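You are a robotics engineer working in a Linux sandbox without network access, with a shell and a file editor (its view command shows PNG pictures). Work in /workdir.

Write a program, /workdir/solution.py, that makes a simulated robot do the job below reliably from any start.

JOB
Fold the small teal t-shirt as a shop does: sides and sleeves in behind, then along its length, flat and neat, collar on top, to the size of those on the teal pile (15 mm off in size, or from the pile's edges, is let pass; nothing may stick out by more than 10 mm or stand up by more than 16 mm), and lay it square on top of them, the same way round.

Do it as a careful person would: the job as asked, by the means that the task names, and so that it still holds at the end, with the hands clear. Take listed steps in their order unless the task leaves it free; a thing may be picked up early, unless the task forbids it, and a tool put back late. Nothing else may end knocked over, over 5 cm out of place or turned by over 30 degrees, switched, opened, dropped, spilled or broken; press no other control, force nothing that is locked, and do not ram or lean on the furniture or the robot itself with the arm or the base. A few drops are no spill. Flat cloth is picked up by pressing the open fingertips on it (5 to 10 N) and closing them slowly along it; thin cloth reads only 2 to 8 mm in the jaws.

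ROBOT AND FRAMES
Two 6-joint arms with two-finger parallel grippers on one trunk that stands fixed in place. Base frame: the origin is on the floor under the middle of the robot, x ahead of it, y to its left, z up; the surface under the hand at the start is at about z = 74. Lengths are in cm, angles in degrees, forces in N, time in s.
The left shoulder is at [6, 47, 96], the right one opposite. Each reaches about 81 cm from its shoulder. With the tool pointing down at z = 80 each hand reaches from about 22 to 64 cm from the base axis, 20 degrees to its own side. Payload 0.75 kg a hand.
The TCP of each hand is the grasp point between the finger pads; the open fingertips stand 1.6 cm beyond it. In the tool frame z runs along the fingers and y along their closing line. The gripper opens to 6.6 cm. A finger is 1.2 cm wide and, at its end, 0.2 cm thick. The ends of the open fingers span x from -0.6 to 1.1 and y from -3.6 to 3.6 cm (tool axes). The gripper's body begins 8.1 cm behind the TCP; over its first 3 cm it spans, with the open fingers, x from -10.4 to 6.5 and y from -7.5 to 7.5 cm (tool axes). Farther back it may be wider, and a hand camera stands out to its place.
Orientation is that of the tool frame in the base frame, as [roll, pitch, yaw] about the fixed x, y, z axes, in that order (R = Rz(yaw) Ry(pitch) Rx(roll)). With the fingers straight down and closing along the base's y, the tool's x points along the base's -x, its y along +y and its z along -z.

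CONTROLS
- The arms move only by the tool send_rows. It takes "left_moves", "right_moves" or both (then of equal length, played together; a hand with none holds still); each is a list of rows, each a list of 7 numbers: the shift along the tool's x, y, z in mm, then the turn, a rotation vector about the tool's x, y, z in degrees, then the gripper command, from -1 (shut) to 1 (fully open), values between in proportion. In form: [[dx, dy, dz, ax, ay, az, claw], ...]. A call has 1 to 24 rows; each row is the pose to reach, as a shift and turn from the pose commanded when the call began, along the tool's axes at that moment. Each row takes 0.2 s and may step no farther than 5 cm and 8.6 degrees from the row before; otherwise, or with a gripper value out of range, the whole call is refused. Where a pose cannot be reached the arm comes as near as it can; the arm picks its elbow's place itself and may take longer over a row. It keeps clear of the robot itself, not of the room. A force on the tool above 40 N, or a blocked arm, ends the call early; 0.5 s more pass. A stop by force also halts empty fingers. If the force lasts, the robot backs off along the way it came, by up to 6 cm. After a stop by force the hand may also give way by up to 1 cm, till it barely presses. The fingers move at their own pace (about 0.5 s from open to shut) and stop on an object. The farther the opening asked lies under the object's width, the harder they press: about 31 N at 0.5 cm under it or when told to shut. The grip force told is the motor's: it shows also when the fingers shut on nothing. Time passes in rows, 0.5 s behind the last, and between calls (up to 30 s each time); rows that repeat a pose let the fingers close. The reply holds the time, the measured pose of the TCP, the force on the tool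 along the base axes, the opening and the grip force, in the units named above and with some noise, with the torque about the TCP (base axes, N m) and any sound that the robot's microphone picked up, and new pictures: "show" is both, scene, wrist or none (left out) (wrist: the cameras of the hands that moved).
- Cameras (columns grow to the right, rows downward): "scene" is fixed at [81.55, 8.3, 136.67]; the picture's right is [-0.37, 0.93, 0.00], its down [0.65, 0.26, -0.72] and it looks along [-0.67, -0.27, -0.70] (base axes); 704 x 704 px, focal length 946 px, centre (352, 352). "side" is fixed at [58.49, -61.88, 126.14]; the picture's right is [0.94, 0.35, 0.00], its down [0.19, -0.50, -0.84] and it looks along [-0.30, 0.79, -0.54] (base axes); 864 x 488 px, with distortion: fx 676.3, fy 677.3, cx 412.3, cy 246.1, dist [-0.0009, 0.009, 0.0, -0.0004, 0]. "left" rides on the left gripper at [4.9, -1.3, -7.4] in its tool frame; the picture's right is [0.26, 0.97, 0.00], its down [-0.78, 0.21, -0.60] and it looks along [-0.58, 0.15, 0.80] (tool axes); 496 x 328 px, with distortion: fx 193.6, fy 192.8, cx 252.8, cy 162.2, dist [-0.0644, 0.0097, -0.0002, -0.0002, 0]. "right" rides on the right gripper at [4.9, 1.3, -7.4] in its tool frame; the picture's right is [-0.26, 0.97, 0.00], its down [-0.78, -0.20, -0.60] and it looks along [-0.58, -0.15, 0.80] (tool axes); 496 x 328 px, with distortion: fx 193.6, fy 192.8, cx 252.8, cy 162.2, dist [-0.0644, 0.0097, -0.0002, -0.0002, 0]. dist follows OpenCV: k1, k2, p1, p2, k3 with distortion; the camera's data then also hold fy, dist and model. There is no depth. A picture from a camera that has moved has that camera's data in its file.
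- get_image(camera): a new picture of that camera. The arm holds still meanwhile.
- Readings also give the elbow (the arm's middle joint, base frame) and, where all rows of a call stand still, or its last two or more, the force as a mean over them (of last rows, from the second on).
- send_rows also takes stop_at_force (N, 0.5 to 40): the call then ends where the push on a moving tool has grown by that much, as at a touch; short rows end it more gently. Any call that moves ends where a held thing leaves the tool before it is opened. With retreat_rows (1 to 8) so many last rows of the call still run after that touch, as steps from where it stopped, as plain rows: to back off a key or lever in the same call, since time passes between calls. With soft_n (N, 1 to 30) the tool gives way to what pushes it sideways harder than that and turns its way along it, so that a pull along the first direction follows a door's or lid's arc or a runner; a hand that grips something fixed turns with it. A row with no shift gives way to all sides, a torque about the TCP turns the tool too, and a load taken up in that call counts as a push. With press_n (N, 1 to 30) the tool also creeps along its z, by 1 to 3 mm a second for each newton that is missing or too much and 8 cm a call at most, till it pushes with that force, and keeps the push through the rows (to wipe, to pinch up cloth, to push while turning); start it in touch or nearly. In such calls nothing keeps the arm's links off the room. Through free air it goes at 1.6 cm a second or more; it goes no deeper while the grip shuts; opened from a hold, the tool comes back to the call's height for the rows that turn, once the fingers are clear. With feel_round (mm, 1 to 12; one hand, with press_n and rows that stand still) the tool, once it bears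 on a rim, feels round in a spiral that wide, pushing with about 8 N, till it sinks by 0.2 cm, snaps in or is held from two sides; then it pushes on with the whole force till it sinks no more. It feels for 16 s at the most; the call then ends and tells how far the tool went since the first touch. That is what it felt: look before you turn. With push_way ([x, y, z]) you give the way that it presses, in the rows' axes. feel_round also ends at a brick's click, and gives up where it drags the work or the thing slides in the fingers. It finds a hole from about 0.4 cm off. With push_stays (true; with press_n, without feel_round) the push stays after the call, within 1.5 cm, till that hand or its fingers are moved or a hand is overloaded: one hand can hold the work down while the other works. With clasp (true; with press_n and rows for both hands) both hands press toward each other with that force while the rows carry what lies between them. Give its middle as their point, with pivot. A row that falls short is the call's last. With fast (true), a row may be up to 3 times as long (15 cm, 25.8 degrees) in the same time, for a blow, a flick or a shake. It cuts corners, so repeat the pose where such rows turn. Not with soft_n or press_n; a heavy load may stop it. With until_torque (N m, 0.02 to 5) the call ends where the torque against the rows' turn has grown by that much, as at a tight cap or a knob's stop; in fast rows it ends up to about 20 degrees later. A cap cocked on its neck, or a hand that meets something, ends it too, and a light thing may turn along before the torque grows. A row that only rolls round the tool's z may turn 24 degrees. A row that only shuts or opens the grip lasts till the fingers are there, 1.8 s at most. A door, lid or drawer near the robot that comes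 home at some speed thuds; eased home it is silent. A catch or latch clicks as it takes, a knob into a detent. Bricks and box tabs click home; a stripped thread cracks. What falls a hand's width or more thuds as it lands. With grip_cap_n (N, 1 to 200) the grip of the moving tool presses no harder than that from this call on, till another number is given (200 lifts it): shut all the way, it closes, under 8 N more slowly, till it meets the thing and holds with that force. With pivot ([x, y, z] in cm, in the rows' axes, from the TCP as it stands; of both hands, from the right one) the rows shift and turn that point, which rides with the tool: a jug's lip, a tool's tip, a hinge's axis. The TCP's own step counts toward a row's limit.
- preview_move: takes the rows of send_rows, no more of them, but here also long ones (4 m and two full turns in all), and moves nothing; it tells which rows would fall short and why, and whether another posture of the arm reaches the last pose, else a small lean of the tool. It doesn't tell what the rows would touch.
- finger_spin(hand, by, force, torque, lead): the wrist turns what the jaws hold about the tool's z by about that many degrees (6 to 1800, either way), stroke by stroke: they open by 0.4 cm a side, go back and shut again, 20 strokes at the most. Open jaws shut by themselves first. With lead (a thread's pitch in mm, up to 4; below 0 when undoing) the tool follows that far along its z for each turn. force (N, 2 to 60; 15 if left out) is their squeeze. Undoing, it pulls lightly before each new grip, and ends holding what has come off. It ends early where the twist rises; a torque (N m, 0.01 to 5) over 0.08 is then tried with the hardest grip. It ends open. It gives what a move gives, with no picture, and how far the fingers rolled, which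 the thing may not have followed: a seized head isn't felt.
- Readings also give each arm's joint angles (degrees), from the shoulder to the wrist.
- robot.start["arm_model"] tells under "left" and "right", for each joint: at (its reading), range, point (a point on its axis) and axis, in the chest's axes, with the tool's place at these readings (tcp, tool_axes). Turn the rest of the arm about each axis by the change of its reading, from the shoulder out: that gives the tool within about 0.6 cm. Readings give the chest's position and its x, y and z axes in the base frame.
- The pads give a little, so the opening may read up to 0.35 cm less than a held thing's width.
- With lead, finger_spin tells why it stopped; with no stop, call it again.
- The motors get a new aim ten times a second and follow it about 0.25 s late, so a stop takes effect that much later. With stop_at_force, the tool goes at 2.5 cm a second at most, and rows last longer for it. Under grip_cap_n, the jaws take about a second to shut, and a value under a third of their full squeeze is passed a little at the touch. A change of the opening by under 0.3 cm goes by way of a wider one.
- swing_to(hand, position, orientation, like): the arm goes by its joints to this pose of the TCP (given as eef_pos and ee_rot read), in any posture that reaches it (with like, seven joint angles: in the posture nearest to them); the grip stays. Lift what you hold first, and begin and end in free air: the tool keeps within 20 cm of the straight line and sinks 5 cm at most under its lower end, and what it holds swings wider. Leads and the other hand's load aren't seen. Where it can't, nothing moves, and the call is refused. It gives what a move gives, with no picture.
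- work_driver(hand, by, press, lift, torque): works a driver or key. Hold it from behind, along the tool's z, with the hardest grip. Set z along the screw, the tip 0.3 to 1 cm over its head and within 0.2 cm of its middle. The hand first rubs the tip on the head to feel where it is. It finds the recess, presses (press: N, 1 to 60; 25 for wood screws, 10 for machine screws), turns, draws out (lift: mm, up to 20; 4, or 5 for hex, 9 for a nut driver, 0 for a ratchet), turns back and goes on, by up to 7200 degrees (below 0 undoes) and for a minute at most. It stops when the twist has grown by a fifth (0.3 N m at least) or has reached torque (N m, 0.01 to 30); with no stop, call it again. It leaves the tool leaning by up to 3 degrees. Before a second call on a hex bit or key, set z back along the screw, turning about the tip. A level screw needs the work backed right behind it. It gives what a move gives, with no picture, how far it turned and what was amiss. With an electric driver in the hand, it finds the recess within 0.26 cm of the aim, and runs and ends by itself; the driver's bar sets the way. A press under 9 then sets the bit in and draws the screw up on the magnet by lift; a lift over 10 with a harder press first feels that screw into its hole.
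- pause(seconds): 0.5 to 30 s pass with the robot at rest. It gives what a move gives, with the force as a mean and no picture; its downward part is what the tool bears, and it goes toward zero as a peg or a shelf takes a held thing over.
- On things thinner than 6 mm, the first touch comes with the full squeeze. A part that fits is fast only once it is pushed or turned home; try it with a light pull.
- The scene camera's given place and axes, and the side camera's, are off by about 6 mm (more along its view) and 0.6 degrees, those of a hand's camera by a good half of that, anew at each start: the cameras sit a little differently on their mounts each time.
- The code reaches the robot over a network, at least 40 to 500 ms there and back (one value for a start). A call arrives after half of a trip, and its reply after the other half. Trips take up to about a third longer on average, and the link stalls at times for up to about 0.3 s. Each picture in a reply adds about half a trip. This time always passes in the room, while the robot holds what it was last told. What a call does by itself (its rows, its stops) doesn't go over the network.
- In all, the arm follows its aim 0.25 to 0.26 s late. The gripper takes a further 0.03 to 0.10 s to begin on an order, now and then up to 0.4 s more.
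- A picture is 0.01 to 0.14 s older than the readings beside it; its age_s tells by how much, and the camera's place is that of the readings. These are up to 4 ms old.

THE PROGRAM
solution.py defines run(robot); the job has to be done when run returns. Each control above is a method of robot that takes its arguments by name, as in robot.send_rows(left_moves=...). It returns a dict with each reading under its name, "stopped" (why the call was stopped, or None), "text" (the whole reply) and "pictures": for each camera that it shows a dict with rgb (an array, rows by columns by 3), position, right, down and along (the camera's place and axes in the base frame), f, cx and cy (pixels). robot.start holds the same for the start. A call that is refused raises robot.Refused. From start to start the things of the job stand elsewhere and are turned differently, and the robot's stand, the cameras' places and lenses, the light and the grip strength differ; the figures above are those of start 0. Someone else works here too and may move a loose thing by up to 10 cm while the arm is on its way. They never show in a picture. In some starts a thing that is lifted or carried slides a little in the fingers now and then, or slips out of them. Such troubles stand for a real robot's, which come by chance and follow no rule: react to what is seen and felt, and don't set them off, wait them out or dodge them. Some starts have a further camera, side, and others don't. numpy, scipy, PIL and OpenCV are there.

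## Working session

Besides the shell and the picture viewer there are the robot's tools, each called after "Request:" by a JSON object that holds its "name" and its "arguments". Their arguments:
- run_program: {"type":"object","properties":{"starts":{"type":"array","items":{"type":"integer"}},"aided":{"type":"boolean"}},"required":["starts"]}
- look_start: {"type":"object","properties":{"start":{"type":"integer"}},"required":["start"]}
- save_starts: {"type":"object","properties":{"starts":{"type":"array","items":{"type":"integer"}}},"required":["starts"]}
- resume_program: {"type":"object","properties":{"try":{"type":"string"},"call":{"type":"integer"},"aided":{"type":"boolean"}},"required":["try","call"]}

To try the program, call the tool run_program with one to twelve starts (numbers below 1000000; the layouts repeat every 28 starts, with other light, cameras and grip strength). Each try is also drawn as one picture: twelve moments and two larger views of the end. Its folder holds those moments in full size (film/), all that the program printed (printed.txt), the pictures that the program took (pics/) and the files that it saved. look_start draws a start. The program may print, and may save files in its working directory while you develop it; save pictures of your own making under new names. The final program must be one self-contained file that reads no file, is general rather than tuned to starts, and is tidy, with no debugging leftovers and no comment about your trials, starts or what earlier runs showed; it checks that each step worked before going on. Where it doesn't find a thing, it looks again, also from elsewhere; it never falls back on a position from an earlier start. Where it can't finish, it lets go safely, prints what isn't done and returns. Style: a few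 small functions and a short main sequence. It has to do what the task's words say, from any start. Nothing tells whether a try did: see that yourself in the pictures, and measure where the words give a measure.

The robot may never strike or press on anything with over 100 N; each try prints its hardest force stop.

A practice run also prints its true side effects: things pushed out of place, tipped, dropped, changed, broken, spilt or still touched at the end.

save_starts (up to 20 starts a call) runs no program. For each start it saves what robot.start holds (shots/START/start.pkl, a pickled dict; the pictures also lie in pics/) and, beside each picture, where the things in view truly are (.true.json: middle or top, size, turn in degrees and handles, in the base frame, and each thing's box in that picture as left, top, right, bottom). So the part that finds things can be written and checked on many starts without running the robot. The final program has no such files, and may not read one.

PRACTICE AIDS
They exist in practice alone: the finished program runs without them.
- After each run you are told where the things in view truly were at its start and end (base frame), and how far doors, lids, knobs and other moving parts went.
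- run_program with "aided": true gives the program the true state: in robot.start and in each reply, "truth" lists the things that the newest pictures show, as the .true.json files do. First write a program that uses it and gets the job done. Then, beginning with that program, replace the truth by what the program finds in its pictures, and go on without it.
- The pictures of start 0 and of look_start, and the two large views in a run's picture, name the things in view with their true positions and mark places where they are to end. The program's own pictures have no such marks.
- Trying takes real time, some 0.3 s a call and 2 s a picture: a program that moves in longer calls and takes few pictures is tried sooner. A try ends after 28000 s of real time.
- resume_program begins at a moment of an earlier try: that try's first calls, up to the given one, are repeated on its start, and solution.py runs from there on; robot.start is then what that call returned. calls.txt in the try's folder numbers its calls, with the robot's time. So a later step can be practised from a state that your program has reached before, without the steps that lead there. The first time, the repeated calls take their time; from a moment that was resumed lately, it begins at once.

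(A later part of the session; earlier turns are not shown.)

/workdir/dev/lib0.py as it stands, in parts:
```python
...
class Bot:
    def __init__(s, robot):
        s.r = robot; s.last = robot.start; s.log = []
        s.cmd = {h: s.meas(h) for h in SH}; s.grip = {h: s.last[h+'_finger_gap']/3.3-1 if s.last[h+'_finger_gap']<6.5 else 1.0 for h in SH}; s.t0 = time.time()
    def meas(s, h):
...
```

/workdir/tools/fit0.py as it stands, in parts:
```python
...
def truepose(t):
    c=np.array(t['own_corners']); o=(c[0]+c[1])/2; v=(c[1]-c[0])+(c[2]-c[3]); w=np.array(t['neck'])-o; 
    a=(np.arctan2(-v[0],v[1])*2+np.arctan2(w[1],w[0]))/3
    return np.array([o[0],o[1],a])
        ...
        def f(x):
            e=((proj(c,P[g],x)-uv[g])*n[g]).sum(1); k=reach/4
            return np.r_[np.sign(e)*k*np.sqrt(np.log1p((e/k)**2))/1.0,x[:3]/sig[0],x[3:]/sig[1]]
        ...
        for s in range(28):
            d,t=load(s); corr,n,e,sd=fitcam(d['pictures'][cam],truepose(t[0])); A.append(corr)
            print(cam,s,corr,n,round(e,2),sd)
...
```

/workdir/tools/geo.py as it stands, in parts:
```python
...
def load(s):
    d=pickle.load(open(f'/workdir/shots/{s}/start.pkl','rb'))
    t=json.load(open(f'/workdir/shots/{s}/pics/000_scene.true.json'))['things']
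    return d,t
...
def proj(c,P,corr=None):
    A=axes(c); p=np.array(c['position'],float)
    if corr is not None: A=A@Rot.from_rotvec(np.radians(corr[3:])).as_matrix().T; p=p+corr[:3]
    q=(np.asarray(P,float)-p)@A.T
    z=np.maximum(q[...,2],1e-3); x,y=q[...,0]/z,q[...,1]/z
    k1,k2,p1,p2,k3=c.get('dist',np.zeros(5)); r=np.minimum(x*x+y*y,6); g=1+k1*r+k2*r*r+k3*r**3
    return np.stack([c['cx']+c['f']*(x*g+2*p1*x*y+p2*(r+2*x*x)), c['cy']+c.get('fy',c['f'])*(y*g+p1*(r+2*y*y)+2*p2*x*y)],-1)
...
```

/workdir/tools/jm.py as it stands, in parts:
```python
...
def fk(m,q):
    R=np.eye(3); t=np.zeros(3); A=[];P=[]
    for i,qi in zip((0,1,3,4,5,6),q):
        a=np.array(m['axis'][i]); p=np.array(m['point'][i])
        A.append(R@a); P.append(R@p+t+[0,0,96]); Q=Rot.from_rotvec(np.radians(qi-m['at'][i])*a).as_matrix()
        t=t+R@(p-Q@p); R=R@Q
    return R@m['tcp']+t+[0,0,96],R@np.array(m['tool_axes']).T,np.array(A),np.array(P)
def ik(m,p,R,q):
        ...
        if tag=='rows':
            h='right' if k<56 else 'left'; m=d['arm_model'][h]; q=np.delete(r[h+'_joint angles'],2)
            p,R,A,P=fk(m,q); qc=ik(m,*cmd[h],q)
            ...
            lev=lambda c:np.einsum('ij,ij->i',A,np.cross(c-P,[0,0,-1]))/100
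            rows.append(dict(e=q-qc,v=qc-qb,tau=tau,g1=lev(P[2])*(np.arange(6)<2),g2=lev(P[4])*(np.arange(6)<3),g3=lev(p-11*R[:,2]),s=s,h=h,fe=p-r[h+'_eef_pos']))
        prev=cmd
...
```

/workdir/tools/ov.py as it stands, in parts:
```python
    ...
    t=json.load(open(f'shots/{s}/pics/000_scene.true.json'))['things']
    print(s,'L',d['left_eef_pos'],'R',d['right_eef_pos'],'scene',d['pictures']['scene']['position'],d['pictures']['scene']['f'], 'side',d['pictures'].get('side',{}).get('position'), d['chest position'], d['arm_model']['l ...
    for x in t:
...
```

View /workdir/tmp/m.png

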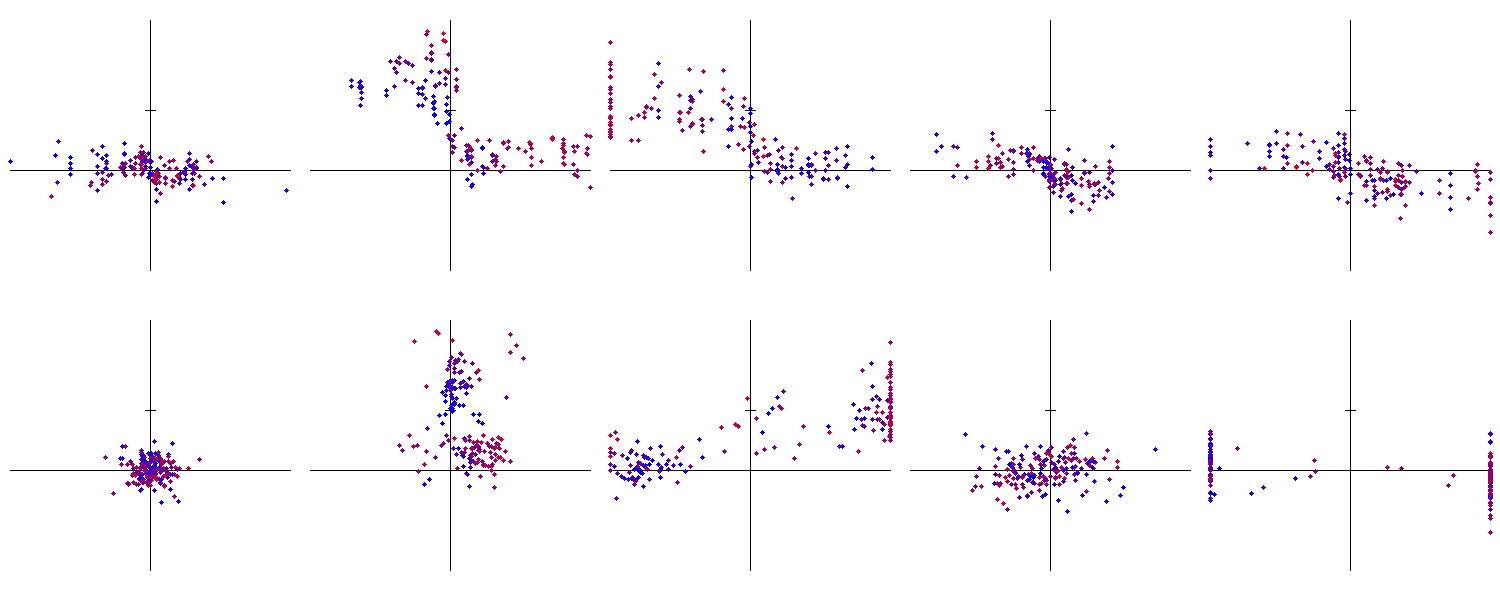

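```bash
cd /workdir && cat > dev/core.py <<'E'
import cv2
import numpy as np
from scipy.ndimage import map_coordinates

TABLE = 74.0
SIDE = {"left": 1, "right": -1}
UP = np.array([0.0, 0.0, 1.0])
TIP = np.array([0.25, 0.0, 1.6])  # middle of the fingertips in the tool frame
WRIST = np.array([0.0, 0.0, -20.0])  # where the wrist's axes meet, in the tool frame
REACH = 59.0  # from the shoulder to the wrist, with the elbow still a little bent
OPEN = 6.6

# Half the outline of the flat shirt: (along it from the hem, to its left, height of the edge).
HALF_SHIRT = [(0, 15.15, 0.3), (23.25, 15.2, 0.15), (21.6, 18.95, 0.25), (29.8, 24.15, 0.25), (30.9, 23.15, 0.2),
              (33.95, 17.85, 0.15), (36.45, 12.75, 0.15), (39.07, 6.45, 0.1), (40.25, 5.05, 0.1), (39.1, 3.0, 0.15),
              (38.75, 0.8, 0.15)]


class Trouble(Exception):
    """A step cannot be done."""


# ---------------------------------------------------------------- geometry

def turn(vector):
    """Rotation matrix of a rotation vector in degrees."""
    return cv2.Rodrigues(np.radians(np.asarray(vector, float)))[0]


def turn_vector(matrix):
    return np.degrees(cv2.Rodrigues(matrix)[0].ravel())


def place(frame, points):
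    """Base coordinates of points given in a frame (x, y, yaw) that lies on the table."""
    return np.asarray(points, float) @ turn(UP * frame[2]).T + [frame[0], frame[1], TABLE]


def pointing(yaw, ahead=0.0, aside=0.0):
    """Tool axes: fingers down and closing across the heading yaw, then leant to point ahead and to the left."""
    return turn(UP * yaw) @ turn([0, -ahead, 0]) @ turn([aside, 0, 0]) @ np.diag([-1.0, 1.0, -1.0])


def mirrored(half):
    half = np.array(half, float)
    return np.vstack([half, half[::-1] * [1, -1, 1]])


# ---------------------------------------------------------------- arms

class Arm:
    """Kinematics of one arm, with the errors of its readings and the lag of its soft joints."""
    JOINTS = [0, 1, 3, 4, 5, 6]
    # Expected size of the errors: joint zeros, arm's foot, camera's turn and shift on its mount, blur of edges.
    ERROR_SIZE = np.array([1.2, 0.3, 0.3, 3, 2, 3.5, 0.6, 0.6, 0.3, 0.3, 0.3, 0.3, 0.25, 0.25, 0.2, 0.5])

    def __init__(self, name, start):
        model = start["arm_model"][name]
        self.name = name
        self.axes = np.array(model["axis"])[self.JOINTS]
        self.points = np.array(model["point"])[self.JOINTS] + start["chest position"]
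        self.zero = np.array(model["at"])[self.JOINTS]
        self.limits = np.array(model["range"])[self.JOINTS]
        self.tool = turn(turn_vector(np.array(model["tool_axes"]).T @ pointing(0))) @ pointing(0)
        self.tcp = np.array(model["tcp"]) + start["chest position"]
        self.error = np.zeros(len(self.ERROR_SIZE))
        self.q = self.aim = self.zero
        self.gap = self.opening = start[name + "_finger_gap"]
        self.goal = self.tip()

    def forward(self, q):
        """TCP, tool axes and Jacobian at the joint angles q."""
        axes, points, rot, shift = [], [], np.eye(3), np.zeros(3)
        for axis, point, angle in zip(self.axes, self.points, q - self.zero):
            axes.append(rot @ axis)
            points.append(rot @ point + shift)
            rot = rot @ turn(axis * angle)
            shift = points[-1] - rot @ point
        tcp = rot @ self.tcp + shift
        return tcp, rot @ self.tool, np.hstack([np.radians(np.cross(axes, tcp - points)), axes]).T

    def inverse(self, tcp, rot, q):
        for _ in range(20):
            at, axes, jac = self.forward(q)
            miss = np.r_[tcp - at, turn_vector(rot @ axes.T)]
            if np.abs(miss).max() < 0.005:
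                break
            q = q + np.linalg.solve(jac.T @ jac + 1e-4 * np.eye(6), jac.T @ miss).clip(-15, 15)
        return q

    def true_pose(self, q, error):
        tcp, rot, _ = self.forward(q + error[:6])
        return tcp + error[6:9], rot

    def tip(self):
        """Where the fingertips truly are, and the tool's axes."""
        tcp, rot = self.true_pose(self.q, self.error)
        return tcp + rot @ TIP, rot

    def reaches(self, tip, rot):
        return np.linalg.norm(tip + rot @ (WRIST - TIP) - self.error[6:9] - self.points[1]) <= REACH

    def lean_to_reach(self, tip, rot):
        """The tool axes, leant away from the shoulder just as far as it takes to get there."""
        axis = np.cross(rot[:, 2], tip - self.points[1])
        step = turn(0.25 * axis / np.linalg.norm(axis))
        for _ in range(240):
            if self.reaches(tip, rot):
                return rot
            rot = step @ rot
        raise Trouble(f"the {self.name} hand cannot reach {tip.round()}")

    def joints_for(self, tip, rot, near):
        zeros = self.error[:6]
        q = self.inverse(tip - rot @ TIP - self.error[6:9], rot, near + zeros) - zeros
        if np.any(q < self.limits[:, 0]) or np.any(q > self.limits[:, 1]):
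            raise Trouble(f"the {self.name} arm has no posture for {tip.round()}")
        return q

    def lag_range(self, q):
        """How far weight and friction leave each joint off its aim, after moving forward and backward."""
        lever = np.linalg.norm((self.forward(q)[0] - self.points[1])[:2])
        return (np.array([-0.06, 0.004 * lever, 0.1, -0.15, -0.2, -0.2]),
                np.array([0.06, 0.03 * lever, 0.85, 0.15, 0.2, 0.2]))

    def aims_for(self, path):
        """Joint aims that make the fingertips follow the path in spite of the lag."""
        q, lag, aims = self.q, self.q - self.aim, []
        for tip, rot, _ in path:
            before, q = q, self.joints_for(tip, rot, q)
            lag = np.clip(lag - 4 * (q - before), *self.lag_range(q))
            aims.append(q - lag)
        return aims

    def rows_for(self, aims, openings):
        origin, axes, _ = self.forward(self.aim)
        poses = [self.forward(q)[:2] for q in aims]
        return [np.r_[10 * axes.T @ (tcp - origin), turn_vector(axes.T @ rot), min(1, 2 * opening / OPEN - 1)].tolist()
                for (tcp, rot), opening in zip(poses, openings)]

    def read(self, reply):
        roll, pitch, yaw = reply[self.name + "_ee_rot"]
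        rot = turn(UP * yaw) @ turn([0, pitch, 0]) @ turn([roll, 0, 0])
        rounded = np.array(reply[self.name + "_joint angles"])[self.JOINTS]
        self.q = (rounded + self.inverse(np.array(reply[self.name + "_eef_pos"]), rot, rounded)) / 2
        self.aim = self.q - np.clip(self.q - self.aim, *self.lag_range(self.q))
        self.gap = reply[self.name + "_finger_gap"]


class Hands:
    """Moves the fingertips of both arms. A stop is (place of the fingertips, tool axes, opening)."""

    def __init__(self, robot):
        self.robot = robot
        self.arms = {name: Arm(name, robot.start) for name in SIDE}

    def __getitem__(self, name):
        return self.arms[name]

    def send(self, rows, **options):
        reply = self.robot.send_rows(**{name + "_moves": r for name, r in rows.items()}, **options)
        for arm in self.arms.values():
            arm.read(reply)
        return reply

    def leg(self, ends, step):
        """Equally many poses for each hand on the straight way between its two stops."""
        count = int(max(max(np.linalg.norm(b[0] - a[0]) / step, np.linalg.norm(turn_vector(a[1].T @ b[1])) / 6)
                        for a, b in ends.values())) + 1
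        poses = {name: [] for name in ends}
        for name, (a, b) in ends.items():
            for t in np.arange(1, count + 1) / count:
                tip, rot = a[0] + t * (b[0] - a[0]), a[1] @ turn(t * turn_vector(a[1].T @ b[1]))
                poses[name].append((tip, self[name].lean_to_reach(tip, rot), b[2]))
        return poses

    def move(self, stops, speed=18.0, **options):
        """Take each named hand through its list of stops, in step with the other."""
        paths = {name: [] for name in stops}
        last = {name: (self[name].tip()[0], self[name].goal[1]) for name in stops}
        for together in zip(*stops.values()):
            ahead = dict(zip(stops, together))
            for name, poses in self.leg({name: (last[name], ahead[name]) for name in stops}, 0.2 * speed).items():
                paths[name] += poses
            last = ahead
        aims = {name: np.array([self[name].aim] + self[name].aims_for(paths[name])) for name in stops}
        times = self.row_times(aims)
        for chunk in np.array_split(times, (len(times) + 23) // 24):
            rows = {}
            for name in stops:
                arm = self[name]
                part = np.array([np.interp(chunk, np.arange(len(joint)), joint) for joint in aims[name].T]).T
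                openings = [paths[name][int(np.ceil(t)) - 1][2] for t in chunk]
                rows[name] = arm.rows_for(part, openings)
                arm.aim, arm.opening, arm.goal = part[-1], openings[-1], last[name][:2]
            reply = self.send(rows, **options)
            if reply["stopped"] or "out of reach" in reply["text"]:
                for name in stops:
                    self[name].goal = self[name].tip()
                return reply["stopped"] or "a pose was out of reach"
        return None

    def row_times(self, aims):
        """Where along the lists of aims the rows lie; a step that is too long for one row gets several."""
        size = 0
        for name, joints in aims.items():
            poses = [self[name].forward(q) for q in joints]
            size = np.maximum(size, [max(np.linalg.norm(b[0] - a[0]) / 4.8, np.linalg.norm(turn_vector(a[1].T @ b[1])) / 8.2)
                                     for a, b in zip(poses, poses[1:])])
        return np.concatenate([i + np.arange(1, int(s) + 2) / (int(s) + 1) for i, s in enumerate(size)])

    def press(self, openings, force):
        """Press the fingertips down where they are while the fingers go through the listed openings."""
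        for name, steps in openings.items():
            self[name].opening = steps[-1]
        return self.send({name: self[name].rows_for([self[name].aim] * len(steps), steps)
                          for name, steps in openings.items()}, press_n=force)

    def look(self, name):
        return View(self[name], self.robot.get_image(camera=name)["pictures"][name])


# ---------------------------------------------------------------- seeing

class View:
    """One picture of a hand camera."""

    def __init__(self, arm, picture):
        self.arm, self.q, self.picture = arm, arm.q, picture
        tcp, rot, _ = arm.forward(arm.q)
        self.mount = rot.T @ (picture["position"] - tcp)
        self.axes = rot.T @ np.array([picture["right"], picture["down"], picture["along"]]).T
        rgb = cv2.GaussianBlur(picture["rgb"].astype(np.float32), (0, 0), 0.8)
        rgb[self.fingers(arm.gap)] = np.nan
        self.red = rgb[..., 0]
        self.teal = (rgb[..., 1:].mean(-1) - self.red) / (rgb.sum(-1) + 25)

    def fingers(self, gap):
        """Mask of the hand's own fingers."""
        mask = np.zeros(self.picture["rgb"].shape[:2], np.uint8)
        corners = np.array([(0.25 + way * half, gap / 2 + out, z) for way in (-1, 1)
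                            for half, thick, z in ((1.1, 0.8, 1.9), (3.2, 3.2, -3.6), (3.2, 3.2, -7))
                            for out in (-0.5, thick)])
        for way in (-1, 1):
            pixels = self.lens((corners * [1, way, 1] - self.mount) @ self.axes)
            cv2.fillConvexPoly(mask, cv2.convexHull(pixels.clip(-3000, 3000).astype(np.int32)), 1)
        return mask > 0

    def lens(self, seen):
        pic = self.picture
        xy = seen[..., :2] / np.maximum(seen[..., 2:], 0.05)
        r2 = np.minimum((xy ** 2).sum(-1, keepdims=True), 4)
        k1, k2, p1, p2, k3 = pic.get("dist", np.zeros(5))
        xy = xy * (1 + r2 * (k1 + r2 * (k2 + r2 * k3)) + 2 * (xy @ [p2, p1])[..., None]) + r2 * [p2, p1]
        return xy * [pic["f"], pic.get("fy", pic["f"])] + [pic["cx"], pic["cy"]]

    def camera(self, error=None):
        error = self.arm.error if error is None else error
        tcp, rot = self.arm.true_pose(self.q, error)
        return tcp + rot @ (self.mount + error[12:15]), rot @ turn(error[9:12]) @ self.axes

    def pixels(self, points, error=None):
        position, axes = self.camera(error)
        return self.lens((points - position) @ axes)

    def sample(self, pixels):
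        """Tealness and red level at these pixels; NaN where the picture does not show them."""
        return [map_coordinates(layer, [pixels[..., 1], pixels[..., 0]], order=1, cval=np.nan)
                for layer in (self.teal, self.red)]

    def cloth(self, points):
        """1 where cloth shows at these points, -1 where something light does, 0 where it is unknown."""
        teal, red = self.sample(self.pixels(points))
        return 1.0 * (teal > 0.09) - ((teal < 0.05) & (red > 70))

    def edges(self, points, normals, reach):
        """Seek the step from cloth to table within reach pixels of the points: which have one, its pixel, its normal."""
        start = self.pixels(points)
        across = (self.pixels(points + 0.1 * np.cross(normals, UP)) - start) @ [[0, -1], [1, 0]]
        across /= np.linalg.norm(across, axis=1, keepdims=True) + 1e-9
        steps = np.arange(-reach - 4, reach + 4.1, 0.5)
        teal, red = self.sample(start[:, None] + across[:, None] * steps[:, None])
        is_edge = (teal[:, :-16] > 0.09) & (teal[:, 16:] < 0.05) & (red[:, 16:] > np.maximum(60, 1.3 * red[:, :-16]))
        slope = np.nan_to_num(red[:, 9:-7] - red[:, 7:-9])
        best = (slope * is_edge)[:, 1:-1].argmax(1) + 1
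        each = np.arange(len(points))
        before, peak, after = (slope[each, best + i] for i in (-1, 0, 1))
        found = is_edge[each, best] & (peak > 4) & (peak >= np.maximum(before, after))
        offset = steps[8 + best] + 0.25 * (after - before) / np.maximum(2 * peak - before - after, 1e-3)
        return found, (start + across * offset[:, None])[found], across[found]


def along_outline(corners, counts):
    """Points on the sides of a clockwise polygon, so many on each, and their outward normals."""
    sides = np.roll(corners, -1, 0) - corners
    normals = np.cross(UP, sides)
    which = np.repeat(np.arange(len(corners)), counts)
    share = np.concatenate([(np.arange(n) + 1) / (n + 1) for n in counts])
    return corners[which] + share[:, None] * sides[which], (normals / np.linalg.norm(normals, axis=1, keepdims=True))[which]


def point_counts(corners):
    return (np.linalg.norm(np.roll(corners, -1, 0) - corners, axis=1) / 0.6).astype(int)


def refine(misses, guess, prior, spread, scale):
    """A few robust Gauss-Newton steps on misses(x); prior and spread hold what the data leave open."""
    for _ in range(3):
        miss = misses(guess)
        jac = np.array([misses(guess + 0.01 * step) - miss for step in np.eye(len(guess))]).T / 0.01
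        weighted = jac.T / (scale ** 2 + miss ** 2) / 4
        guess = guess - np.linalg.solve(weighted @ jac + np.diag(spread ** -2.0),
                                        weighted @ miss + (guess - prior) / spread ** 2)
    return guess


def edge_misses(view, points, edges, error):
    found, pixels, across = edges
    return ((view.pixels(points[found], error) - pixels) * across).sum(1) + error[15]


def search(views, corners, yaws, height=0.0):
    """Frame at which a shape best covers the cloth in the views, with table all round it, and how well (up to 1)."""
    grid = np.stack(np.meshgrid(np.arange(-20.0, 110), np.arange(-100.0, 70), [TABLE + height], indexing="ij"), -1)[:, :, 0]
    seen = np.clip(sum(view.cloth(grid) for view in views), -1, 1).astype(np.float32)
    middle, best = (corners.max(0) + corners.min(0)) / 2, (-1.0, None)
    for yaw in yaws:
        inside = np.zeros((65, 65), np.float32)
        cv2.fillPoly(inside, [np.round(place((32, 32, yaw), corners - middle)[:, 1::-1]).astype(np.int32)], 1)
        rim = cv2.dilate(inside, np.ones((7, 7))) - inside
        fit = cv2.matchTemplate(seen, (inside / inside.sum() - rim / rim.sum()) / 2, cv2.TM_CCORR)
        i, j = np.unravel_index(fit.argmax(), fit.shape)
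        if fit[i, j] > best[0]:
            best = fit[i, j], np.r_[place((*grid[i + 32, j + 32, :2], yaw), -middle)[:2], yaw]
    return best[1], best[0]


def fit_outline(views, shape, guess, spread, reaches=(16, 8, 4)):
    """Fit the numbers x of the polygon shape(x) to the cloth's edges; also gives the share of it that was seen to fit."""
    x, counts = np.array(guess, float), point_counts(shape(guess))
    for reach in reaches:
        edges = [view.edges(*along_outline(shape(x), counts), reach) for view in views]

        def misses(trial):
            points = along_outline(shape(trial), counts)[0]
            return np.concatenate([edge_misses(v, points, e, v.arm.error) for v, e in zip(views, edges)])
        x = refine(misses, x, np.array(guess, float), np.array(spread, float), reach / 5)
    return x, np.any([found for found, _, _ in edges], axis=0).mean()


def calibrate(hands, views, frame):
    """Fit the errors of both arms together with the frame of the flat shirt; also gives each view's miss in pixels."""
    shirt = mirrored(HALF_SHIRT)
    points, normals = along_outline(shirt, point_counts(shirt))
    spread = np.r_[20, 20, 20, Arm.ERROR_SIZE, Arm.ERROR_SIZE]
    prior = np.r_[frame, np.zeros(len(spread) - 3)]
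    x = np.r_[frame, hands["left"].error, hands["right"].error]
    for reach in (30, 20, 10, 5, 3):
        edges = [view.edges(place(x, points), normals @ turn(UP * x[2]).T, reach) for view in views]

        def misses(trial):
            errors = dict(zip(SIDE, np.split(trial[3:], 2)))
            return [edge_misses(v, place(trial, points), e, errors[v.arm.name]) for v, e in zip(views, edges)]
        x = refine(lambda trial: np.concatenate(misses(trial)), x, prior, spread, reach / 5)
        hands["left"].error, hands["right"].error = np.split(x[3:], 2)
    return x[:3], [np.abs(m).mean() if len(m) > 30 else np.inf for m in misses(x)]
E
cat > tools/off1.py <<'E'
import sys,time,pickle; sys.path[:0]=['/workdir/dev']
from core import *
from geo import load
from fit0 import truepose
np.set_printoptions(precision=2,suppress=True,linewidth=220)
class R: pass
for s in (0,1,13,19):
    d,t=load(s); r=R(); r.start=d; H=Hands(r); log=pickle.load(open(f'/workdir/runs/005_start{s}/log.pkl','rb')); V=[]
    for tag,rep,cmd in log:
        if 'left_eef_pos' in rep:
            for a in H.arms.values(): a.read(rep)
        if tag.startswith('pic'): V.append(View(H[tag[4:]],rep['pictures'][tag[4:]]))
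    tp=truepose(t[0])*[1,1,180/np.pi]
    for sub in (V[:22]+V[26:44],V[:7]+V[26:33],V[7:14]+V[33:40]):
        for a in H.arms.values(): a.error=a.error*0
        t0=time.time(); f,q=search(sub,mirrored(HALF_SHIRT),range(-180,180,4)); f2,m=calibrate(H,sub,f)
        print(s,f-tp,round(q,2),f2-tp,np.round(np.median(m),2),round(max(m),2),round(time.time()-t0,1)); print('   ',H['left'].error,H['right'].error)
ims=[]
for v in V[22:26]+V[-4:]+[V[3],V[30]]:
    im=v.picture['rgb'].copy(); m=np.isnan(v.red); im[m,0]=im[m,0]//2+100; ims.append(im)
cv2.imwrite('/workdir/tmp/m.png',np.vstack([np.hstack([ims[8],ims[1],ims[3]]),np.hstack([ims[9],ims[5],ims[7]])])[...,::-1])
E
python3 tools/off1.py
```

```text
0 [-0.48  0.3   2.05] 0.93 [ 0.55 -0.16 -0.33] 0.25 0.64 8.0
    [ 1.43  0.22 -0.31 -3.23 -2.73 -1.86 -0.25 -0.09  0.07 -0.13  0.19 -0.01 -0.16  0.24  0.11 -0.2 ] [-0.2   0.15  0.2  -0.58 -0.79  0.73  0.25  0.09  0.2  -0.23  0.33  0.01  0.04 -0.14  0.12 -0.33]
0 [-0.48  0.3   2.05] 0.91 [ 0.57 -0.16 -0.29] 0.19 0.27 2.9
    [ 1.44  0.05 -0.25 -3.26 -2.7  -1.79 -0.24 -0.06 -0.06 -0.2   0.21 -0.   -0.17  0.2   0.08 -0.05] [-0.15  0.2   0.03 -0.62 -0.7   0.77  0.24  0.06  0.16 -0.29  0.27  0.03  0.07 -0.16  0.14 -0.3 ]
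0 [-1.48  0.3   2.05] 0.9 [ 0.61 -0.17 -0.27] 0.25 0.52 1.9
    [ 1.28  0.06 -0.1  -3.01 -2.89 -2.   -0.25 -0.12  0.17 -0.15  0.41 -0.01 -0.21  0.25  0.14 -0.19] [-0.3   0.44 -0.   -0.54 -0.8   0.55  0.24  0.12  0.4   0.04  0.19  0.01  0.12 -0.04  0.25 -0.33]
1 [-1.12 -0.15 -2.52] 0.91 [-0.29 -0.09  0.25] 0.27 0.63 6.8
    [ 0.17 -0.16  0.22 -1.67  1.82  2.13  0.14 -0.26  0.03  0.24  0.24 -0.07  0.02  0.54  0.07 -0.36] [ 1.15  0.27  0.49 -3.75 -1.25 -5.57 -0.15  0.28  0.25 -0.27  0.07 -0.04  0.11 -0.03 -0.04 -0.57]
1 [-0.08  2.25 -6.52] 0.88 [-0.23 -0.12  0.21] 0.24 0.58 2.2
    [ 0.28 -0.23  0.17 -1.77  1.79  2.22  0.13 -0.16 -0.08  0.02  0.15 -0.06  0.04  0.38  0.1  -0.17] [ 1.17  0.3   0.16 -3.78 -0.98 -5.54 -0.14  0.16  0.13 -0.31  0.02 -0.03  0.12 -0.03 -0.01 -0.44]
1 [-1.12 -1.15 -2.52] 0.87 [-0.23 -0.09  0.2 ] 0.19 0.3 2.6
    [ 0.19  0.06  0.18 -1.77  1.67  2.19  0.14 -0.2   0.04  0.2   0.17 -0.07 -0.01  0.48 -0.07 -0.28] [ 1.09  0.18  0.26 -3.7  -1.13 -5.66 -0.14  0.2   0.02 -0.05 -0.04 -0.04  0.26  0.08 -0.08 -0.51]
13 [-1.52 -0.3  -1.95] 0.88 [-0.11 -0.01  0.21] 0.28 0.84 7.1
    [ 0.07 -0.1   0.47 -1.73  1.43  1.51  0.26 -0.29  0.12 -0.45 -0.09 -0.01 -0.2   0.1  -0.22 -0.13] [ 1.79  0.19 -0.26 -5.08 -0.39 -2.44 -0.27  0.3  -0.12  0.08  0.24 -0.07 -0.35  0.34 -0.22 -0.41]
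13 [-1.52 -0.3  -1.95] 0.87 [-0.   -0.05  0.21] 0.22 0.37 1.9
    [ 0.14  0.04  0.27 -1.76  1.35  1.62  0.24 -0.15  0.2  -0.67  0.03  0.   -0.26 -0.01 -0.23  0.02] [ 1.71  0.06 -0.24 -4.97 -0.39 -2.51 -0.24  0.16 -0.03 -0.07  0.17 -0.06 -0.35  0.2  -0.07 -0.27]
13 [-1.52 -1.3  -1.95] 0.83 [-0.23 -0.06  0.06] 0.24 0.82 1.8
    [ 0.41 -0.1   0.44 -2.02  1.26  1.75  0.24 -0.2   0.1  -0.22 -0.   -0.03 -0.2   0.16 -0.26 -0.07] [ 1.95  0.43 -0.31 -5.13 -0.43 -2.17 -0.23  0.2  -0.05  0.06  0.17 -0.06 -0.26  0.32 -0.29 -0.54]
19 [-1.52 -1.3  -1.95] 0.88 [0.73 0.09 0.29] 0.25 0.59 6.3
    [ 0.95  0.38  0.02 -4.02 -2.86  2.83 -0.27 -0.01  0.17  0.03 -0.41 -0.01  0.26 -0.13 -0.03 -0.23] [-0.88  0.02  0.21  3.13 -2.61 -4.92  0.27  0.01  0.27 -0.25  0.07  0.01 -0.32 -0.44  0.28 -0.42]
19 [-1.48 -1.7   2.05] 0.79 [0.78 0.11 0.19] 0.22 0.49 2.3
    [ 0.92  0.13 -0.11 -3.98 -2.71  2.69 -0.29  0.05 -0.14 -0.12 -0.29 -0.    0.24 -0.19 -0.08 -0.08] [-1.    0.09 -0.03  3.22 -2.43 -4.86  0.29 -0.05  0.13 -0.15 -0.03 -0.   -0.28 -0.34  0.25 -0.36]
19 [-1.48 -0.7   2.05] 0.88 [0.72 0.14 0.24] 0.23 0.32 2.3
    [ 1.03  0.21  0.05 -4.1  -2.78  2.86 -0.28  0.05  0.06  0.13 -0.47 -0.02  0.25 -0.06  0.05 -0.24] [-0.82  0.15 -0.15  3.17 -2.41 -4.85  0.28 -0.04 -0.05 -0.22  0.02 -0.   -0.3  -0.38 -0.02 -0.27]
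```

View /workdir/tmp/m.png

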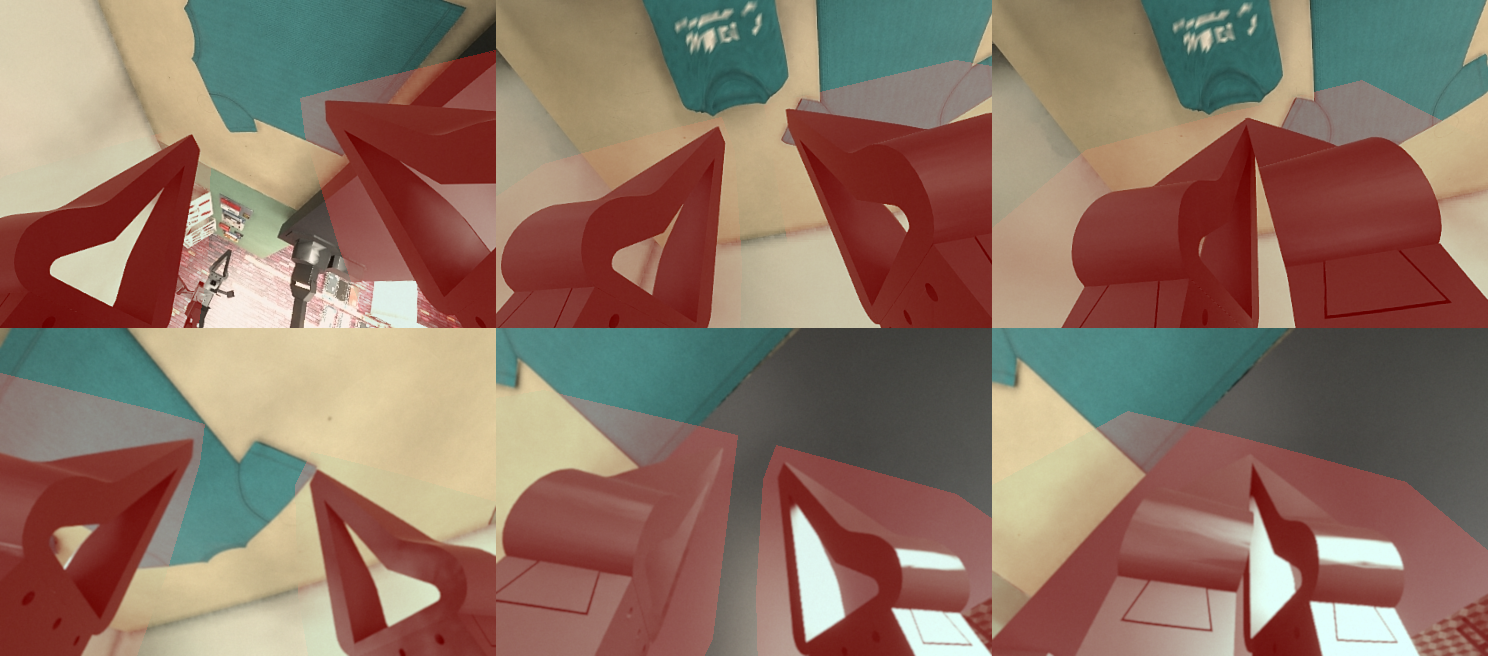

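```bash
cd /workdir && python3 - <<'E'
s=open('dev/core.py').read()
s=s.replace("((1.1, 0.8, 1.9), (3.2, 3.2, -3.6), (3.2, 3.2, -7))","((1.1, 0.8, 1.9), (2.7, 2.9, -3.6), (2.7, 2.9, -7))")
s=s.replace('''    def lean_to_reach(self, tip, rot):
        """The tool axes, leant away from the shoulder just as far as it takes to get there."""
        axis = np.cross(rot[:, 2], tip - self.points[1])
''','''    def lean_to_reach(self, tip, rot, level=False):
        """The tool axes, leant just as far as it takes to get there; if asked, so that the fingertips stay level."""
        axis = np.cross(rot[:, 2], tip - self.points[1])
        if level:
            axis = rot[:, 1] * (axis @ rot[:, 1])
''')
open('dev/core.py','w').write(s)
import json
keys={}
for i in range(28):
    t=json.load(open(f'shots/{i}/pics/000_scene.true.json'))['things']; keys[i]=t[0]['centre'][:2]+t[1]['centre'][:2]
open('dev/harness.py','w').write('''

# ---------------------------------------------------------------- practice harness
import pickle, time, traceback
KEYS = %r
LOG, NOTES, T0 = [], [], time.time()
def note(*a):
    NOTES.append(f"[{len([l for l in LOG if l[0] == 'call'])} {time.time() - T0:.0f}s] " + " ".join(str(np.round(x, 2).tolist()) if isinstance(x, (np.ndarray, float)) else str(x) for x in a))
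    open("notes.txt", "w").write("\\n".join(NOTES) + "\\n")
class Spy:
    def __init__(self, robot):
        self.robot, self.start, self.Refused = robot, robot.start, robot.Refused
        self.truth = robot.start.get("truth"); self.last = robot.start
    def __getattr__(self, name):
        def call(**kw):
            r = getattr(self.robot, name)(**kw)
            self.truth = r.get("truth") or self.truth
            if "clock" in r: self.last = r
            LOG.append(("call", name, kw, {k: v for k, v in r.items() if k != "pictures"}, time.time() - T0))
            if r["stopped"] or "short" in r["text"]: note("!!", r["stopped"], [l for l in r["text"].split("\\n") if "short" in l])
            return r
        return call
def layout(robot):
    t = robot.start["truth"]
    return min(KEYS, key=lambda i: np.abs(np.array(KEYS[i]) - (t[0]["centre"][:2] + t[1]["centre"][:2])).sum())
_look = Hands.look
def look_logged(self, name):
    v = _look(self, name); LOG.append(("view", v, len([l for l in LOG if l[0] == 'call']))); return v
Hands.look = look_logged
def mark(hands, tag, *cams, **state):
    LOG.append(("mark", tag))
    for c in cams:
        if c in SIDE: hands.look(c)
        else:
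            try: hands.robot.get_image(camera=c)
            except hands.robot.Refused: pass
    r = hands.robot.last
    note(tag, "t", r.get("clock"), *[x for a in hands.arms.values() for x in (a.name[0], a.tip()[0], "err", a.tip()[0] - a.goal[0], "gap", a.gap, "Fz", r[a.name + "_wrist_force"][2])])
    for t in hands.robot.truth or []:
        if cams and "neck" in t: note("      truth", t["own_corners"], t["neck"], t["top_z"])
    LOG.append(("state", tag, len([l for l in LOG if l[0] == 'call']), {n: dict(a.__dict__) for n, a in hands.arms.items()}, state))
def dump():
    out = [("view", l[1].arm.name, {k: v for k, v in l[1].picture.items()}, l[1].q, l[1].arm.error, np.isnan(l[1].red), l[2]) if l[0] == "view" else l for l in LOG]
    pickle.dump(out, open("log.pkl", "wb"))
def run(robot):
    try: experiment(Spy(robot))
    except Exception: note(traceback.format_exc()); print(traceback.format_exc()[-300:])
    finally: note("end"); dump()
''' % keys)
E
cat > dev/steps.py <<'E'


# ---------------------------------------------------------------- steps

# Where the left hand looks from (x, y, z, yaw, lean ahead, lean aside); the right hand mirrors it.
SURVEY = [(36, 12, 106, 0, -10, 0), (33, 2, 96, 75, 0, 0), (52, 4, 92, 50, 0, -25), (48, 13, 86, 10, -5, 0),
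          (38, 24, 94, -45, 25, 0), (29, 8, 87, -70, 0, 0), (42, 4, 94, -160, 0, 0), (44, 10, 100, -90, 0, 0)]
PARK = (38, 32, 100, -30, 0, 0)
FOLD = 9.2


def posed(name, spec):
    x, y, z, yaw, ahead, aside = spec
    return np.array([x, SIDE[name] * y, z], float), pointing(SIDE[name] * yaw, ahead, SIDE[name] * aside), OPEN


def survey(hands):
    hands.move({name: [posed(name, PARK)] for name in SIDE})
    views = []
    for name in SIDE:
        for spec in SURVEY + [PARK]:
            hands.move({name: [posed(name, spec)] * 2})
            views.append(hands.look(name))
    frame, match = search(views, mirrored(HALF_SHIRT), range(-180, 180, 4))
    frame, misses = calibrate(hands, views, frame)
    note("survey", match, frame, np.array(misses), hands["left"].error, hands["right"].error)
    return frame


def overview(hands):
    views = []
    for spec in ((36, 16, 102, -10, -5, -10), (50, 16, 100, -10, 5, -20)):
        hands.move({name: [posed(name, spec)] * 2 for name in SIDE})
        views += [hands.look(name) for name in SIDE]
    return views


def touch_pose(arm, spot, yaw):
    """Stop with both fingertips level on the spot."""
    return spot, arm.lean_to_reach(spot - UP, pointing(yaw), level=True)


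def slide(hands, frame, goal, spot, opening, force):
    ends = {name: [touch_pose(hands[name], place(f, (spot[0], side * spot[1], 0.1)), f[2] - 40 * side) for f in (frame, goal)]
            for name, side in SIDE.items()}
    hands.move({name: [(e[0][0] + UP * h, e[0][1], opening) for h in (5, 0.8)] for name, e in ends.items()})
    hands.press({name: [opening] * 6 for name in SIDE}, force)
    mark(hands, "slide pressed")
    hands.move({name: [(np.r_[e[1][0][:2], hands[name].tip()[0][2]], e[1][1], opening)] for name, e in ends.items()}, speed=5, press_n=force)
    mark(hands, "slid", "side")
    hands.move({name: [(e[1][0] + UP * 6, e[1][1], opening)] for name, e in ends.items()})
E
cat > dev/e3.py <<'E'
def fold_side(hands, frame, s, P):
    near, far = ("left", "right") if s < 0 else ("right", "left")
    unit = lambda a: np.array([-np.sin(np.radians(a)), s * np.cos(np.radians(a)), 0])
    grips = {near: (np.array([0, s * 15.15, 0]) - unit(40) * P["hb"], 35, P["hg"])}
    if P["sleeve"] == "tip": grips[far] = (np.array([30.1, s * 24.2, 0]) - unit(-14) * P["hb"], -14, P["hg"])
    else: grips[far] = (np.array([P["sleeve"], s * (18.95 + (P["sleeve"] - 21.6) * 0.634), 0]) - unit(33) * P["sb"], 33, P["sg"])
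    at = {n: touch_pose(hands[n], place(frame, inner + unit(a) * g / 2), frame[2] + s * a) for n, (inner, a, g) in grips.items()}
    hands.move({far: [(at[far][0] + UP * 12, at[far][1], grips[far][2])], near: [(np.array([32, -s * 14, 92.]), at[near][1], grips[near][2])]})
    hands.move({n: [(at[n][0] + UP * h + [x * (n == near), 0, 0], at[n][1], grips[n][2]) for h, x in ((8, 2), (3, 0), (0.9, 0))] for n in grips})
    mark(hands, "above")
    hands.press({n: [grips[n][2]] * 6 for n in grips}, P["force"])
    mark(hands, "pressed", "left", "right")
    hands.press({n: list(np.linspace(grips[n][2], 0, 6)[1:]) for n in grips}, P["force"])
    mark(hands, "pinched", "left", "right")
    shift = np.mean([unit(a) * g / 2 for _, a, g in grips.values()], 0) * 0.8
    frame = np.r_[place(frame, shift)[:2], frame[2]]
    def arc(n, deg):
        inner, a, g = grips[n]; r = s * inner[1] - FOLD; t = deg / 180
        p = place(frame, (inner[0], s * (FOLD + (r - 0.6 * t) * np.cos(np.radians(deg))), 0.8 * r * np.sin(np.radians(deg)) + 1.0 * t))
        return p, pointing(frame[2] + s * a * (1 - 2 * t)), 0
    hands.move({n: [arc(n, d) for d in range(15, 91, 15)] for n in grips}, speed=10)
    mark(hands, "top", "side", "scene")
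    hands.move({n: [arc(n, d) for d in range(105, 181, 15)] for n in grips}, speed=10)
    mark(hands, "laid", "left", "right", "side")
    stops = {}
    for n in grips:
        p, R, _ = arc(n, 180); out = turn(UP * frame[2]) @ (unit(grips[n][1]) * [1, -1, 1]) * P["brush"]
        stops[n] = [(p + UP * 0.2, R, 2.5), (p + UP * 0.3 + out * 0.2, R, 2.5), (p + UP * 0.3 + out, R, 2.5), (p + out + UP * 6, R, 2.5)]
    hands.move(stops, speed=7)
    mark(hands, "released")
    hands.move({n: [(stops[n][-1][0] + UP * 8 + [0, SIDE[n] * 14, 0], pointing(0), OPEN)] for n in grips})
    return frame

BASE = dict(spot=(24, 12), op=4, sf=3, hb=3.0, hg=3.0, sleeve=26.5, sb=2.0, sg=3.0, force=5, brush=3)
VAR = {0: {}, 9: dict(op=0, sleeve="tip"), 13: dict(spot=(20, 12), hb=3.3, hg=2.2, sb=2.5, sg=2.0), 22: dict(sf=1.5, sleeve="tip", hb=3.3, hg=2.2),
       8: dict(hb=2.3, hg=2.5, sb=1.4, sg=2.5), 14: dict(spot=(28, 13), sleeve="tip", hb=2.3, hg=2.5), 3: dict(brush=0, force=3), 19: dict(op=6.6, sleeve="tip", brush=0, force=8)}
def experiment(robot):
    P = {**BASE, **VAR[layout(robot)]}; note(P)
    hands = Hands(robot)
    frame = survey(hands)
    mark(hands, "surveyed", frame=frame)
    goal = np.array([28, 0.6, 0])
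    slide(hands, frame, goal, P["spot"], P["op"], P["sf"])
    mark(hands, "ov slid")
    views = overview(hands)
    frame, share = fit_outline(views, lambda x: place(x, mirrored(HALF_SHIRT)), goal, [5, 5, 10])
    note("frame", frame, share); mark(hands, "fitted", frame=frame)
    frame = fold_side(hands, frame, -1, P)
    note("frame", frame); mark(hands, "ov fold1")
    overview(hands); mark(hands, "done", "side", "scene")
E
cat dev/core.py dev/steps.py dev/harness.py dev/e3.py > solution.py
cat > tools/dry.py <<'E'
"""Kinematics-only dry run of solution.py: catches refused rows, joint limits and typos before a real try."""
import sys,pickle,json,importlib.util,os,numpy as np,cv2
sys.path[:0]=['/workdir/tools']
from geo import load,Rot
from fit0 import truepose
os.makedirs('/workdir/tmp/dry',exist_ok=True); os.chdir('/workdir/tmp/dry')
for s in map(int,sys.argv[1:]):
    spec=importlib.util.spec_from_file_location('sol','/workdir/solution.py'); S=importlib.util.module_from_spec(spec); spec.loader.exec_module(S)
    class Robot:
        class Refused(Exception): pass
        def __init__(r):
            r.start,t=load(s); r.start['truth']=t; r.A={n:S.Arm(n,r.start) for n in S.SIDE}; r.t=0; r.f=truepose(t[0])*[1,1,180/np.pi]; r.V={n:S.View(r.A[n],r.start['pictures'][n]) for n in S.SIDE}
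        def send_rows(r,**kw):
            for n,a in r.A.items():
                rows=kw.get(n+'_moves')
                if not rows: continue
                assert len(rows)<=24; p0,R0,_=a.forward(a.q); prev=np.zeros(7); r.t+=(0.2*len(rows)+.8)/len([k for k in kw if 'moves' in k])
                for x in np.array(rows):
                    assert np.linalg.norm(x[:3]-prev[:3])<50 and np.linalg.norm(S.turn_vector(S.turn(prev[3:6]).T@S.turn(x[3:6])))<8.6 and abs(x[6])<=1,(x,prev); prev=x
                    a.q=a.inverse(p0+R0@x[:3]/10,R0@S.turn(x[3:6]),a.q)
                a.gap=max(0.3,3.3*(x[6]+1))
            out=dict(stopped=None,text='',clock=r.t,truth=r.start['truth'])
            for n,a in r.A.items():
                p,R,_=a.forward(a.q); out.update({n+'_eef_pos':p,n+'_ee_rot':Rot.from_matrix(R).as_euler('xyz',degrees=True),n+'_joint angles':np.insert(a.q,2,0),n+'_finger_gap':a.gap,n+'_wrist_force':[0,0,0]})
            return out
        def get_image(r,camera):
            if camera not in r.A: return dict(stopped=None,text='',pictures={})
            v=r.V[camera]; v.q=r.A[camera].q; pos,ax=v.camera(); im=np.zeros((328,496,3),np.uint8)+np.uint8([190,180,150])
            sh=S.mirrored(S.HALF_SHIRT); P=S.along_outline(S.place(r.f,sh),S.point_counts(sh)*3)[0]
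            cv2.fillPoly(im,[(v.pixels(P).clip(-2000,2000)*16).astype(np.int32)],(50,120,130),cv2.LINE_AA,4)
            return dict(stopped=None,text='',pictures={camera:{**r.start['pictures'][camera],'rgb':im,'position':pos,'right':ax[:,0],'down':ax[:,1],'along':ax[:,2]}})
    R=Robot()
    S.fit_outline=lambda views,shape,guess,spread,*a,**k:(np.array(guess,float),1.0)
    if hasattr(S,'DRY'): S.DRY(R)
    S.run(R); print(s,'sim time',round(R.t),S.NOTES[-2][:150])
E
python3 tools/dry.py 0 9 22 14; cut -c1-250 tmp/dry/notes.txt
```

```text
0 sim time 96 [73 6s]       truth [[29.9, -27.8, 74.2], [28.9, 2.4, 74.3], [59.2, 11.4, 74.3], [60.8, -34.6, 74.3]] [67.9, -11.4, 74.2] 74.8
, in aims_for
    before, q = q, self.joints_for(tip, rot, q)
                   ~~~~~~~~~~~~~~~^^^^^^^^^^^^^
  File "/workdir/solution.py", line 119, in joints_for
    raise Trouble(f"the {self.name} arm has no posture for {tip.round()}")
sol.Trouble: the right arm has no posture for [58.  5. 75.]

9 sim time 88 [63 8s] Traceback (most recent call last):
  File "/workdir/solution.py", line 465, in run
    try: experiment(Spy(robot))
         ~~~~~~~~~~^^^^^^^^
, in aims_for
    before, q = q, self.joints_for(tip, rot, q)
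                   ~~~~~~~~~~~~~~~^^^^^^^^^^^^^
  File "/workdir/solution.py", line 119, in joints_for
    raise Trouble(f"the {self.name} arm has no posture for {tip.round()}")
sol.Trouble: the right arm has no posture for [58.  5. 75.]

22 sim time 87 [63 8s] Traceback (most recent call last):
  File "/workdir/solution.py", line 465, in run
    try: experiment(Spy(robot))
         ~~~~~~~~~~^^^^^^^^
, in aims_for
    before, q = q, self.joints_for(tip, rot, q)
                   ~~~~~~~~~~~~~~~^^^^^^^^^^^^^
  File "/workdir/solution.py", line 119, in joints_for
    raise Trouble(f"the {self.name} arm has no posture for {tip.round()}")
sol.Trouble: the right arm has no posture for [58.  6. 75.]

14 sim time 86 [63 6s] Traceback (most recent call last):
  File "/workdir/solution.py", line 465, in run
    try: experiment(Spy(robot))
         ~~~~~~~~~~^^^^^^^^
[0 0s] {'spot': (28, 13), 'op': 4, 'sf': 3, 'hb': 2.3, 'hg': 2.5, 'sleeve': 'tip', 'sb': 2.0, 'sg': 3.0, 'force': 5, 'brush': 3}
[37 5s] survey 0.9350108 [20.44, 5.24, -3.63] [0.14, 0.15, 0.11, 0.17, 0.14, 0.12, 0.11, 0.09, 0.11, 0.11, 0.16, 0.16, 0.17, 0.1, 0.15, 0.12, 0.12, 0.1] [-0.0, 0.02, 0.01, 0.0, -0.02, 0.01, -0.0, -0.01, 0.01, -0.01, -0.01, 0.0, -0.0, -0.01, -0.01, 0.
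[37 5s] surveyed t 56.0 l [38.05, 32.03, 100.44] err [0.05, 0.03, 0.44] gap 6.6 Fz 0 r [38.04, -32.04, 100.45] err [0.04, -0.04, 0.45] gap 6.6 Fz 0
[39 5s] slide pressed t 61.2 l [49.16, 16.38, 74.74] err [-0.05, -0.07, -0.16] gap 4.0 Fz 0 r [47.48, -9.41, 74.74] err [-0.08, 0.09, -0.16] gap 4.0 Fz 0
[41 5s] slid t 64.0 l [56.2, 13.51, 74.99] err [0.2, -0.09, 0.25] gap 4.0 Fz 0 r [56.2, -12.3, 75.0] err [0.2, 0.1, 0.26] gap 4.0 Fz 0
[41 5s]       truth [[19.5, -9.8, 74.2], [21.4, 20.3, 74.2], [52.4, 26.3, 74.3], [49.5, -19.6, 74.3]] [58.9, 2.8, 74.2] 74.8
[42 5s] ov slid t 65.2 l [56.22, 13.46, 81.56] err [0.22, -0.14, 1.46] gap 4.0 Fz 0 r [56.22, -12.25, 81.59] err [0.22, 0.15, 1.49] gap 4.0 Fz 0
[48 5s] frame [28.0, 0.6, 0.0] 1.0
[48 5s] fitted t 70.0 l [50.3, 15.85, 100.29] err [0.3, -0.15, 0.29] gap 6.6 Fz 0 r [50.3, -15.85, 100.29] err [0.3, 0.15, 0.29] gap 6.6 Fz 0
[50 5s] above t 75.2 l [28.62, -13.85, 74.8] err [-0.14, -0.04, -0.1] gap 2.5 Fz 0 r [57.8, -22.54, 74.72] err [-0.04, 0.04, -0.18] gap 2.5 Fz 0
[53 5s] pressed t 77.2 l [28.62, -13.85, 74.8] err [-0.14, -0.04, -0.1] gap 2.5 Fz 0 r [57.8, -22.54, 74.72] err [-0.04, 0.04, -0.18] gap 2.5 Fz 0
[53 5s]       truth [[19.5, -9.8, 74.2], [21.4, 20.3, 74.2], [52.4, 26.3, 74.3], [49.5, -19.6, 74.3]] [58.9, 2.8, 74.2] 74.8
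[56 6s] pinched t 79.0 l [28.62, -13.85, 74.8] err [-0.14, -0.04, -0.1] gap 0.3 Fz 0 r [57.8, -22.54, 74.72] err [-0.04, 0.04, -0.18] gap 0.3 Fz 0
[56 6s]       truth [[19.5, -9.8, 74.2], [21.4, 20.3, 74.2], [52.4, 26.3, 74.3], [49.5, -19.6, 74.3]] [58.9, 2.8, 74.2] 74.8
[59 6s] top t 82.6 l [29.45, -9.87, 79.43] err [0.14, -0.37, 1.58] gap 0.3 Fz 0 r [57.75, -9.08, 86.48] err [0.37, 0.41, 1.76] gap 0.3 Fz 0
[59 6s]       truth [[19.5, -9.8, 74.2], [21.4, 20.3, 74.2], [52.4, 26.3, 74.3], [49.5, -19.6, 74.3]] [58.9, 2.8, 74.2] 74.8
[63 6s] laid t 85.8 l [29.34, -5.81, 74.75] err [0.03, 0.09, -0.25] gap 0.3 Fz 0 r [57.51, 2.98, 75.41] err [0.13, 0.31, 0.41] gap 0.3 Fz 0
[63 6s]       truth [[19.5, -9.8, 74.2], [21.4, 20.3, 74.2], [52.4, 26.3, 74.3], [49.5, -19.6, 74.3]] [58.9, 2.8, 74.2] 74.8
[63 6s] Traceback (most recent call last):
  File "/workdir/solution.py", line 465, in run
    try: experiment(Spy(robot))
         ~~~~~~~~~~^^^^^^^^^^^^
  File "/workdir/solution.py", line 515, in experiment
    frame = fold_side(hands, frame, -1, P)
  File "/workdir/solution.py", line 496, in fold_side
    hands.move(stops, speed=7)
    ~~~~~~~~~~^^^^^^^^^^^^^^^^
  File "/workdir/solution.py", line 188, in move
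    aims = {name: np.array([self[name].aim] + self[name].aims_for(paths[name])) for name in stops}
                                              ~~~~~~~~~~~~~~~~~~~^^^^^^^^^^^^^
  File "/workdir/solution.py", line 132, in aims_for
    before, q = q, self.joints_for(tip, rot, q)
                   ~~~~~~~~~~~~~~~^^^^^^^^^^^^^
  File "/workdir/solution.py", line 119, in joints_for
    raise Trouble(f"the {self.name} arm has no posture for {tip.round()}")
sol.Trouble: the right arm has no posture for [58.  6. 75.]

[63 6s] end
```

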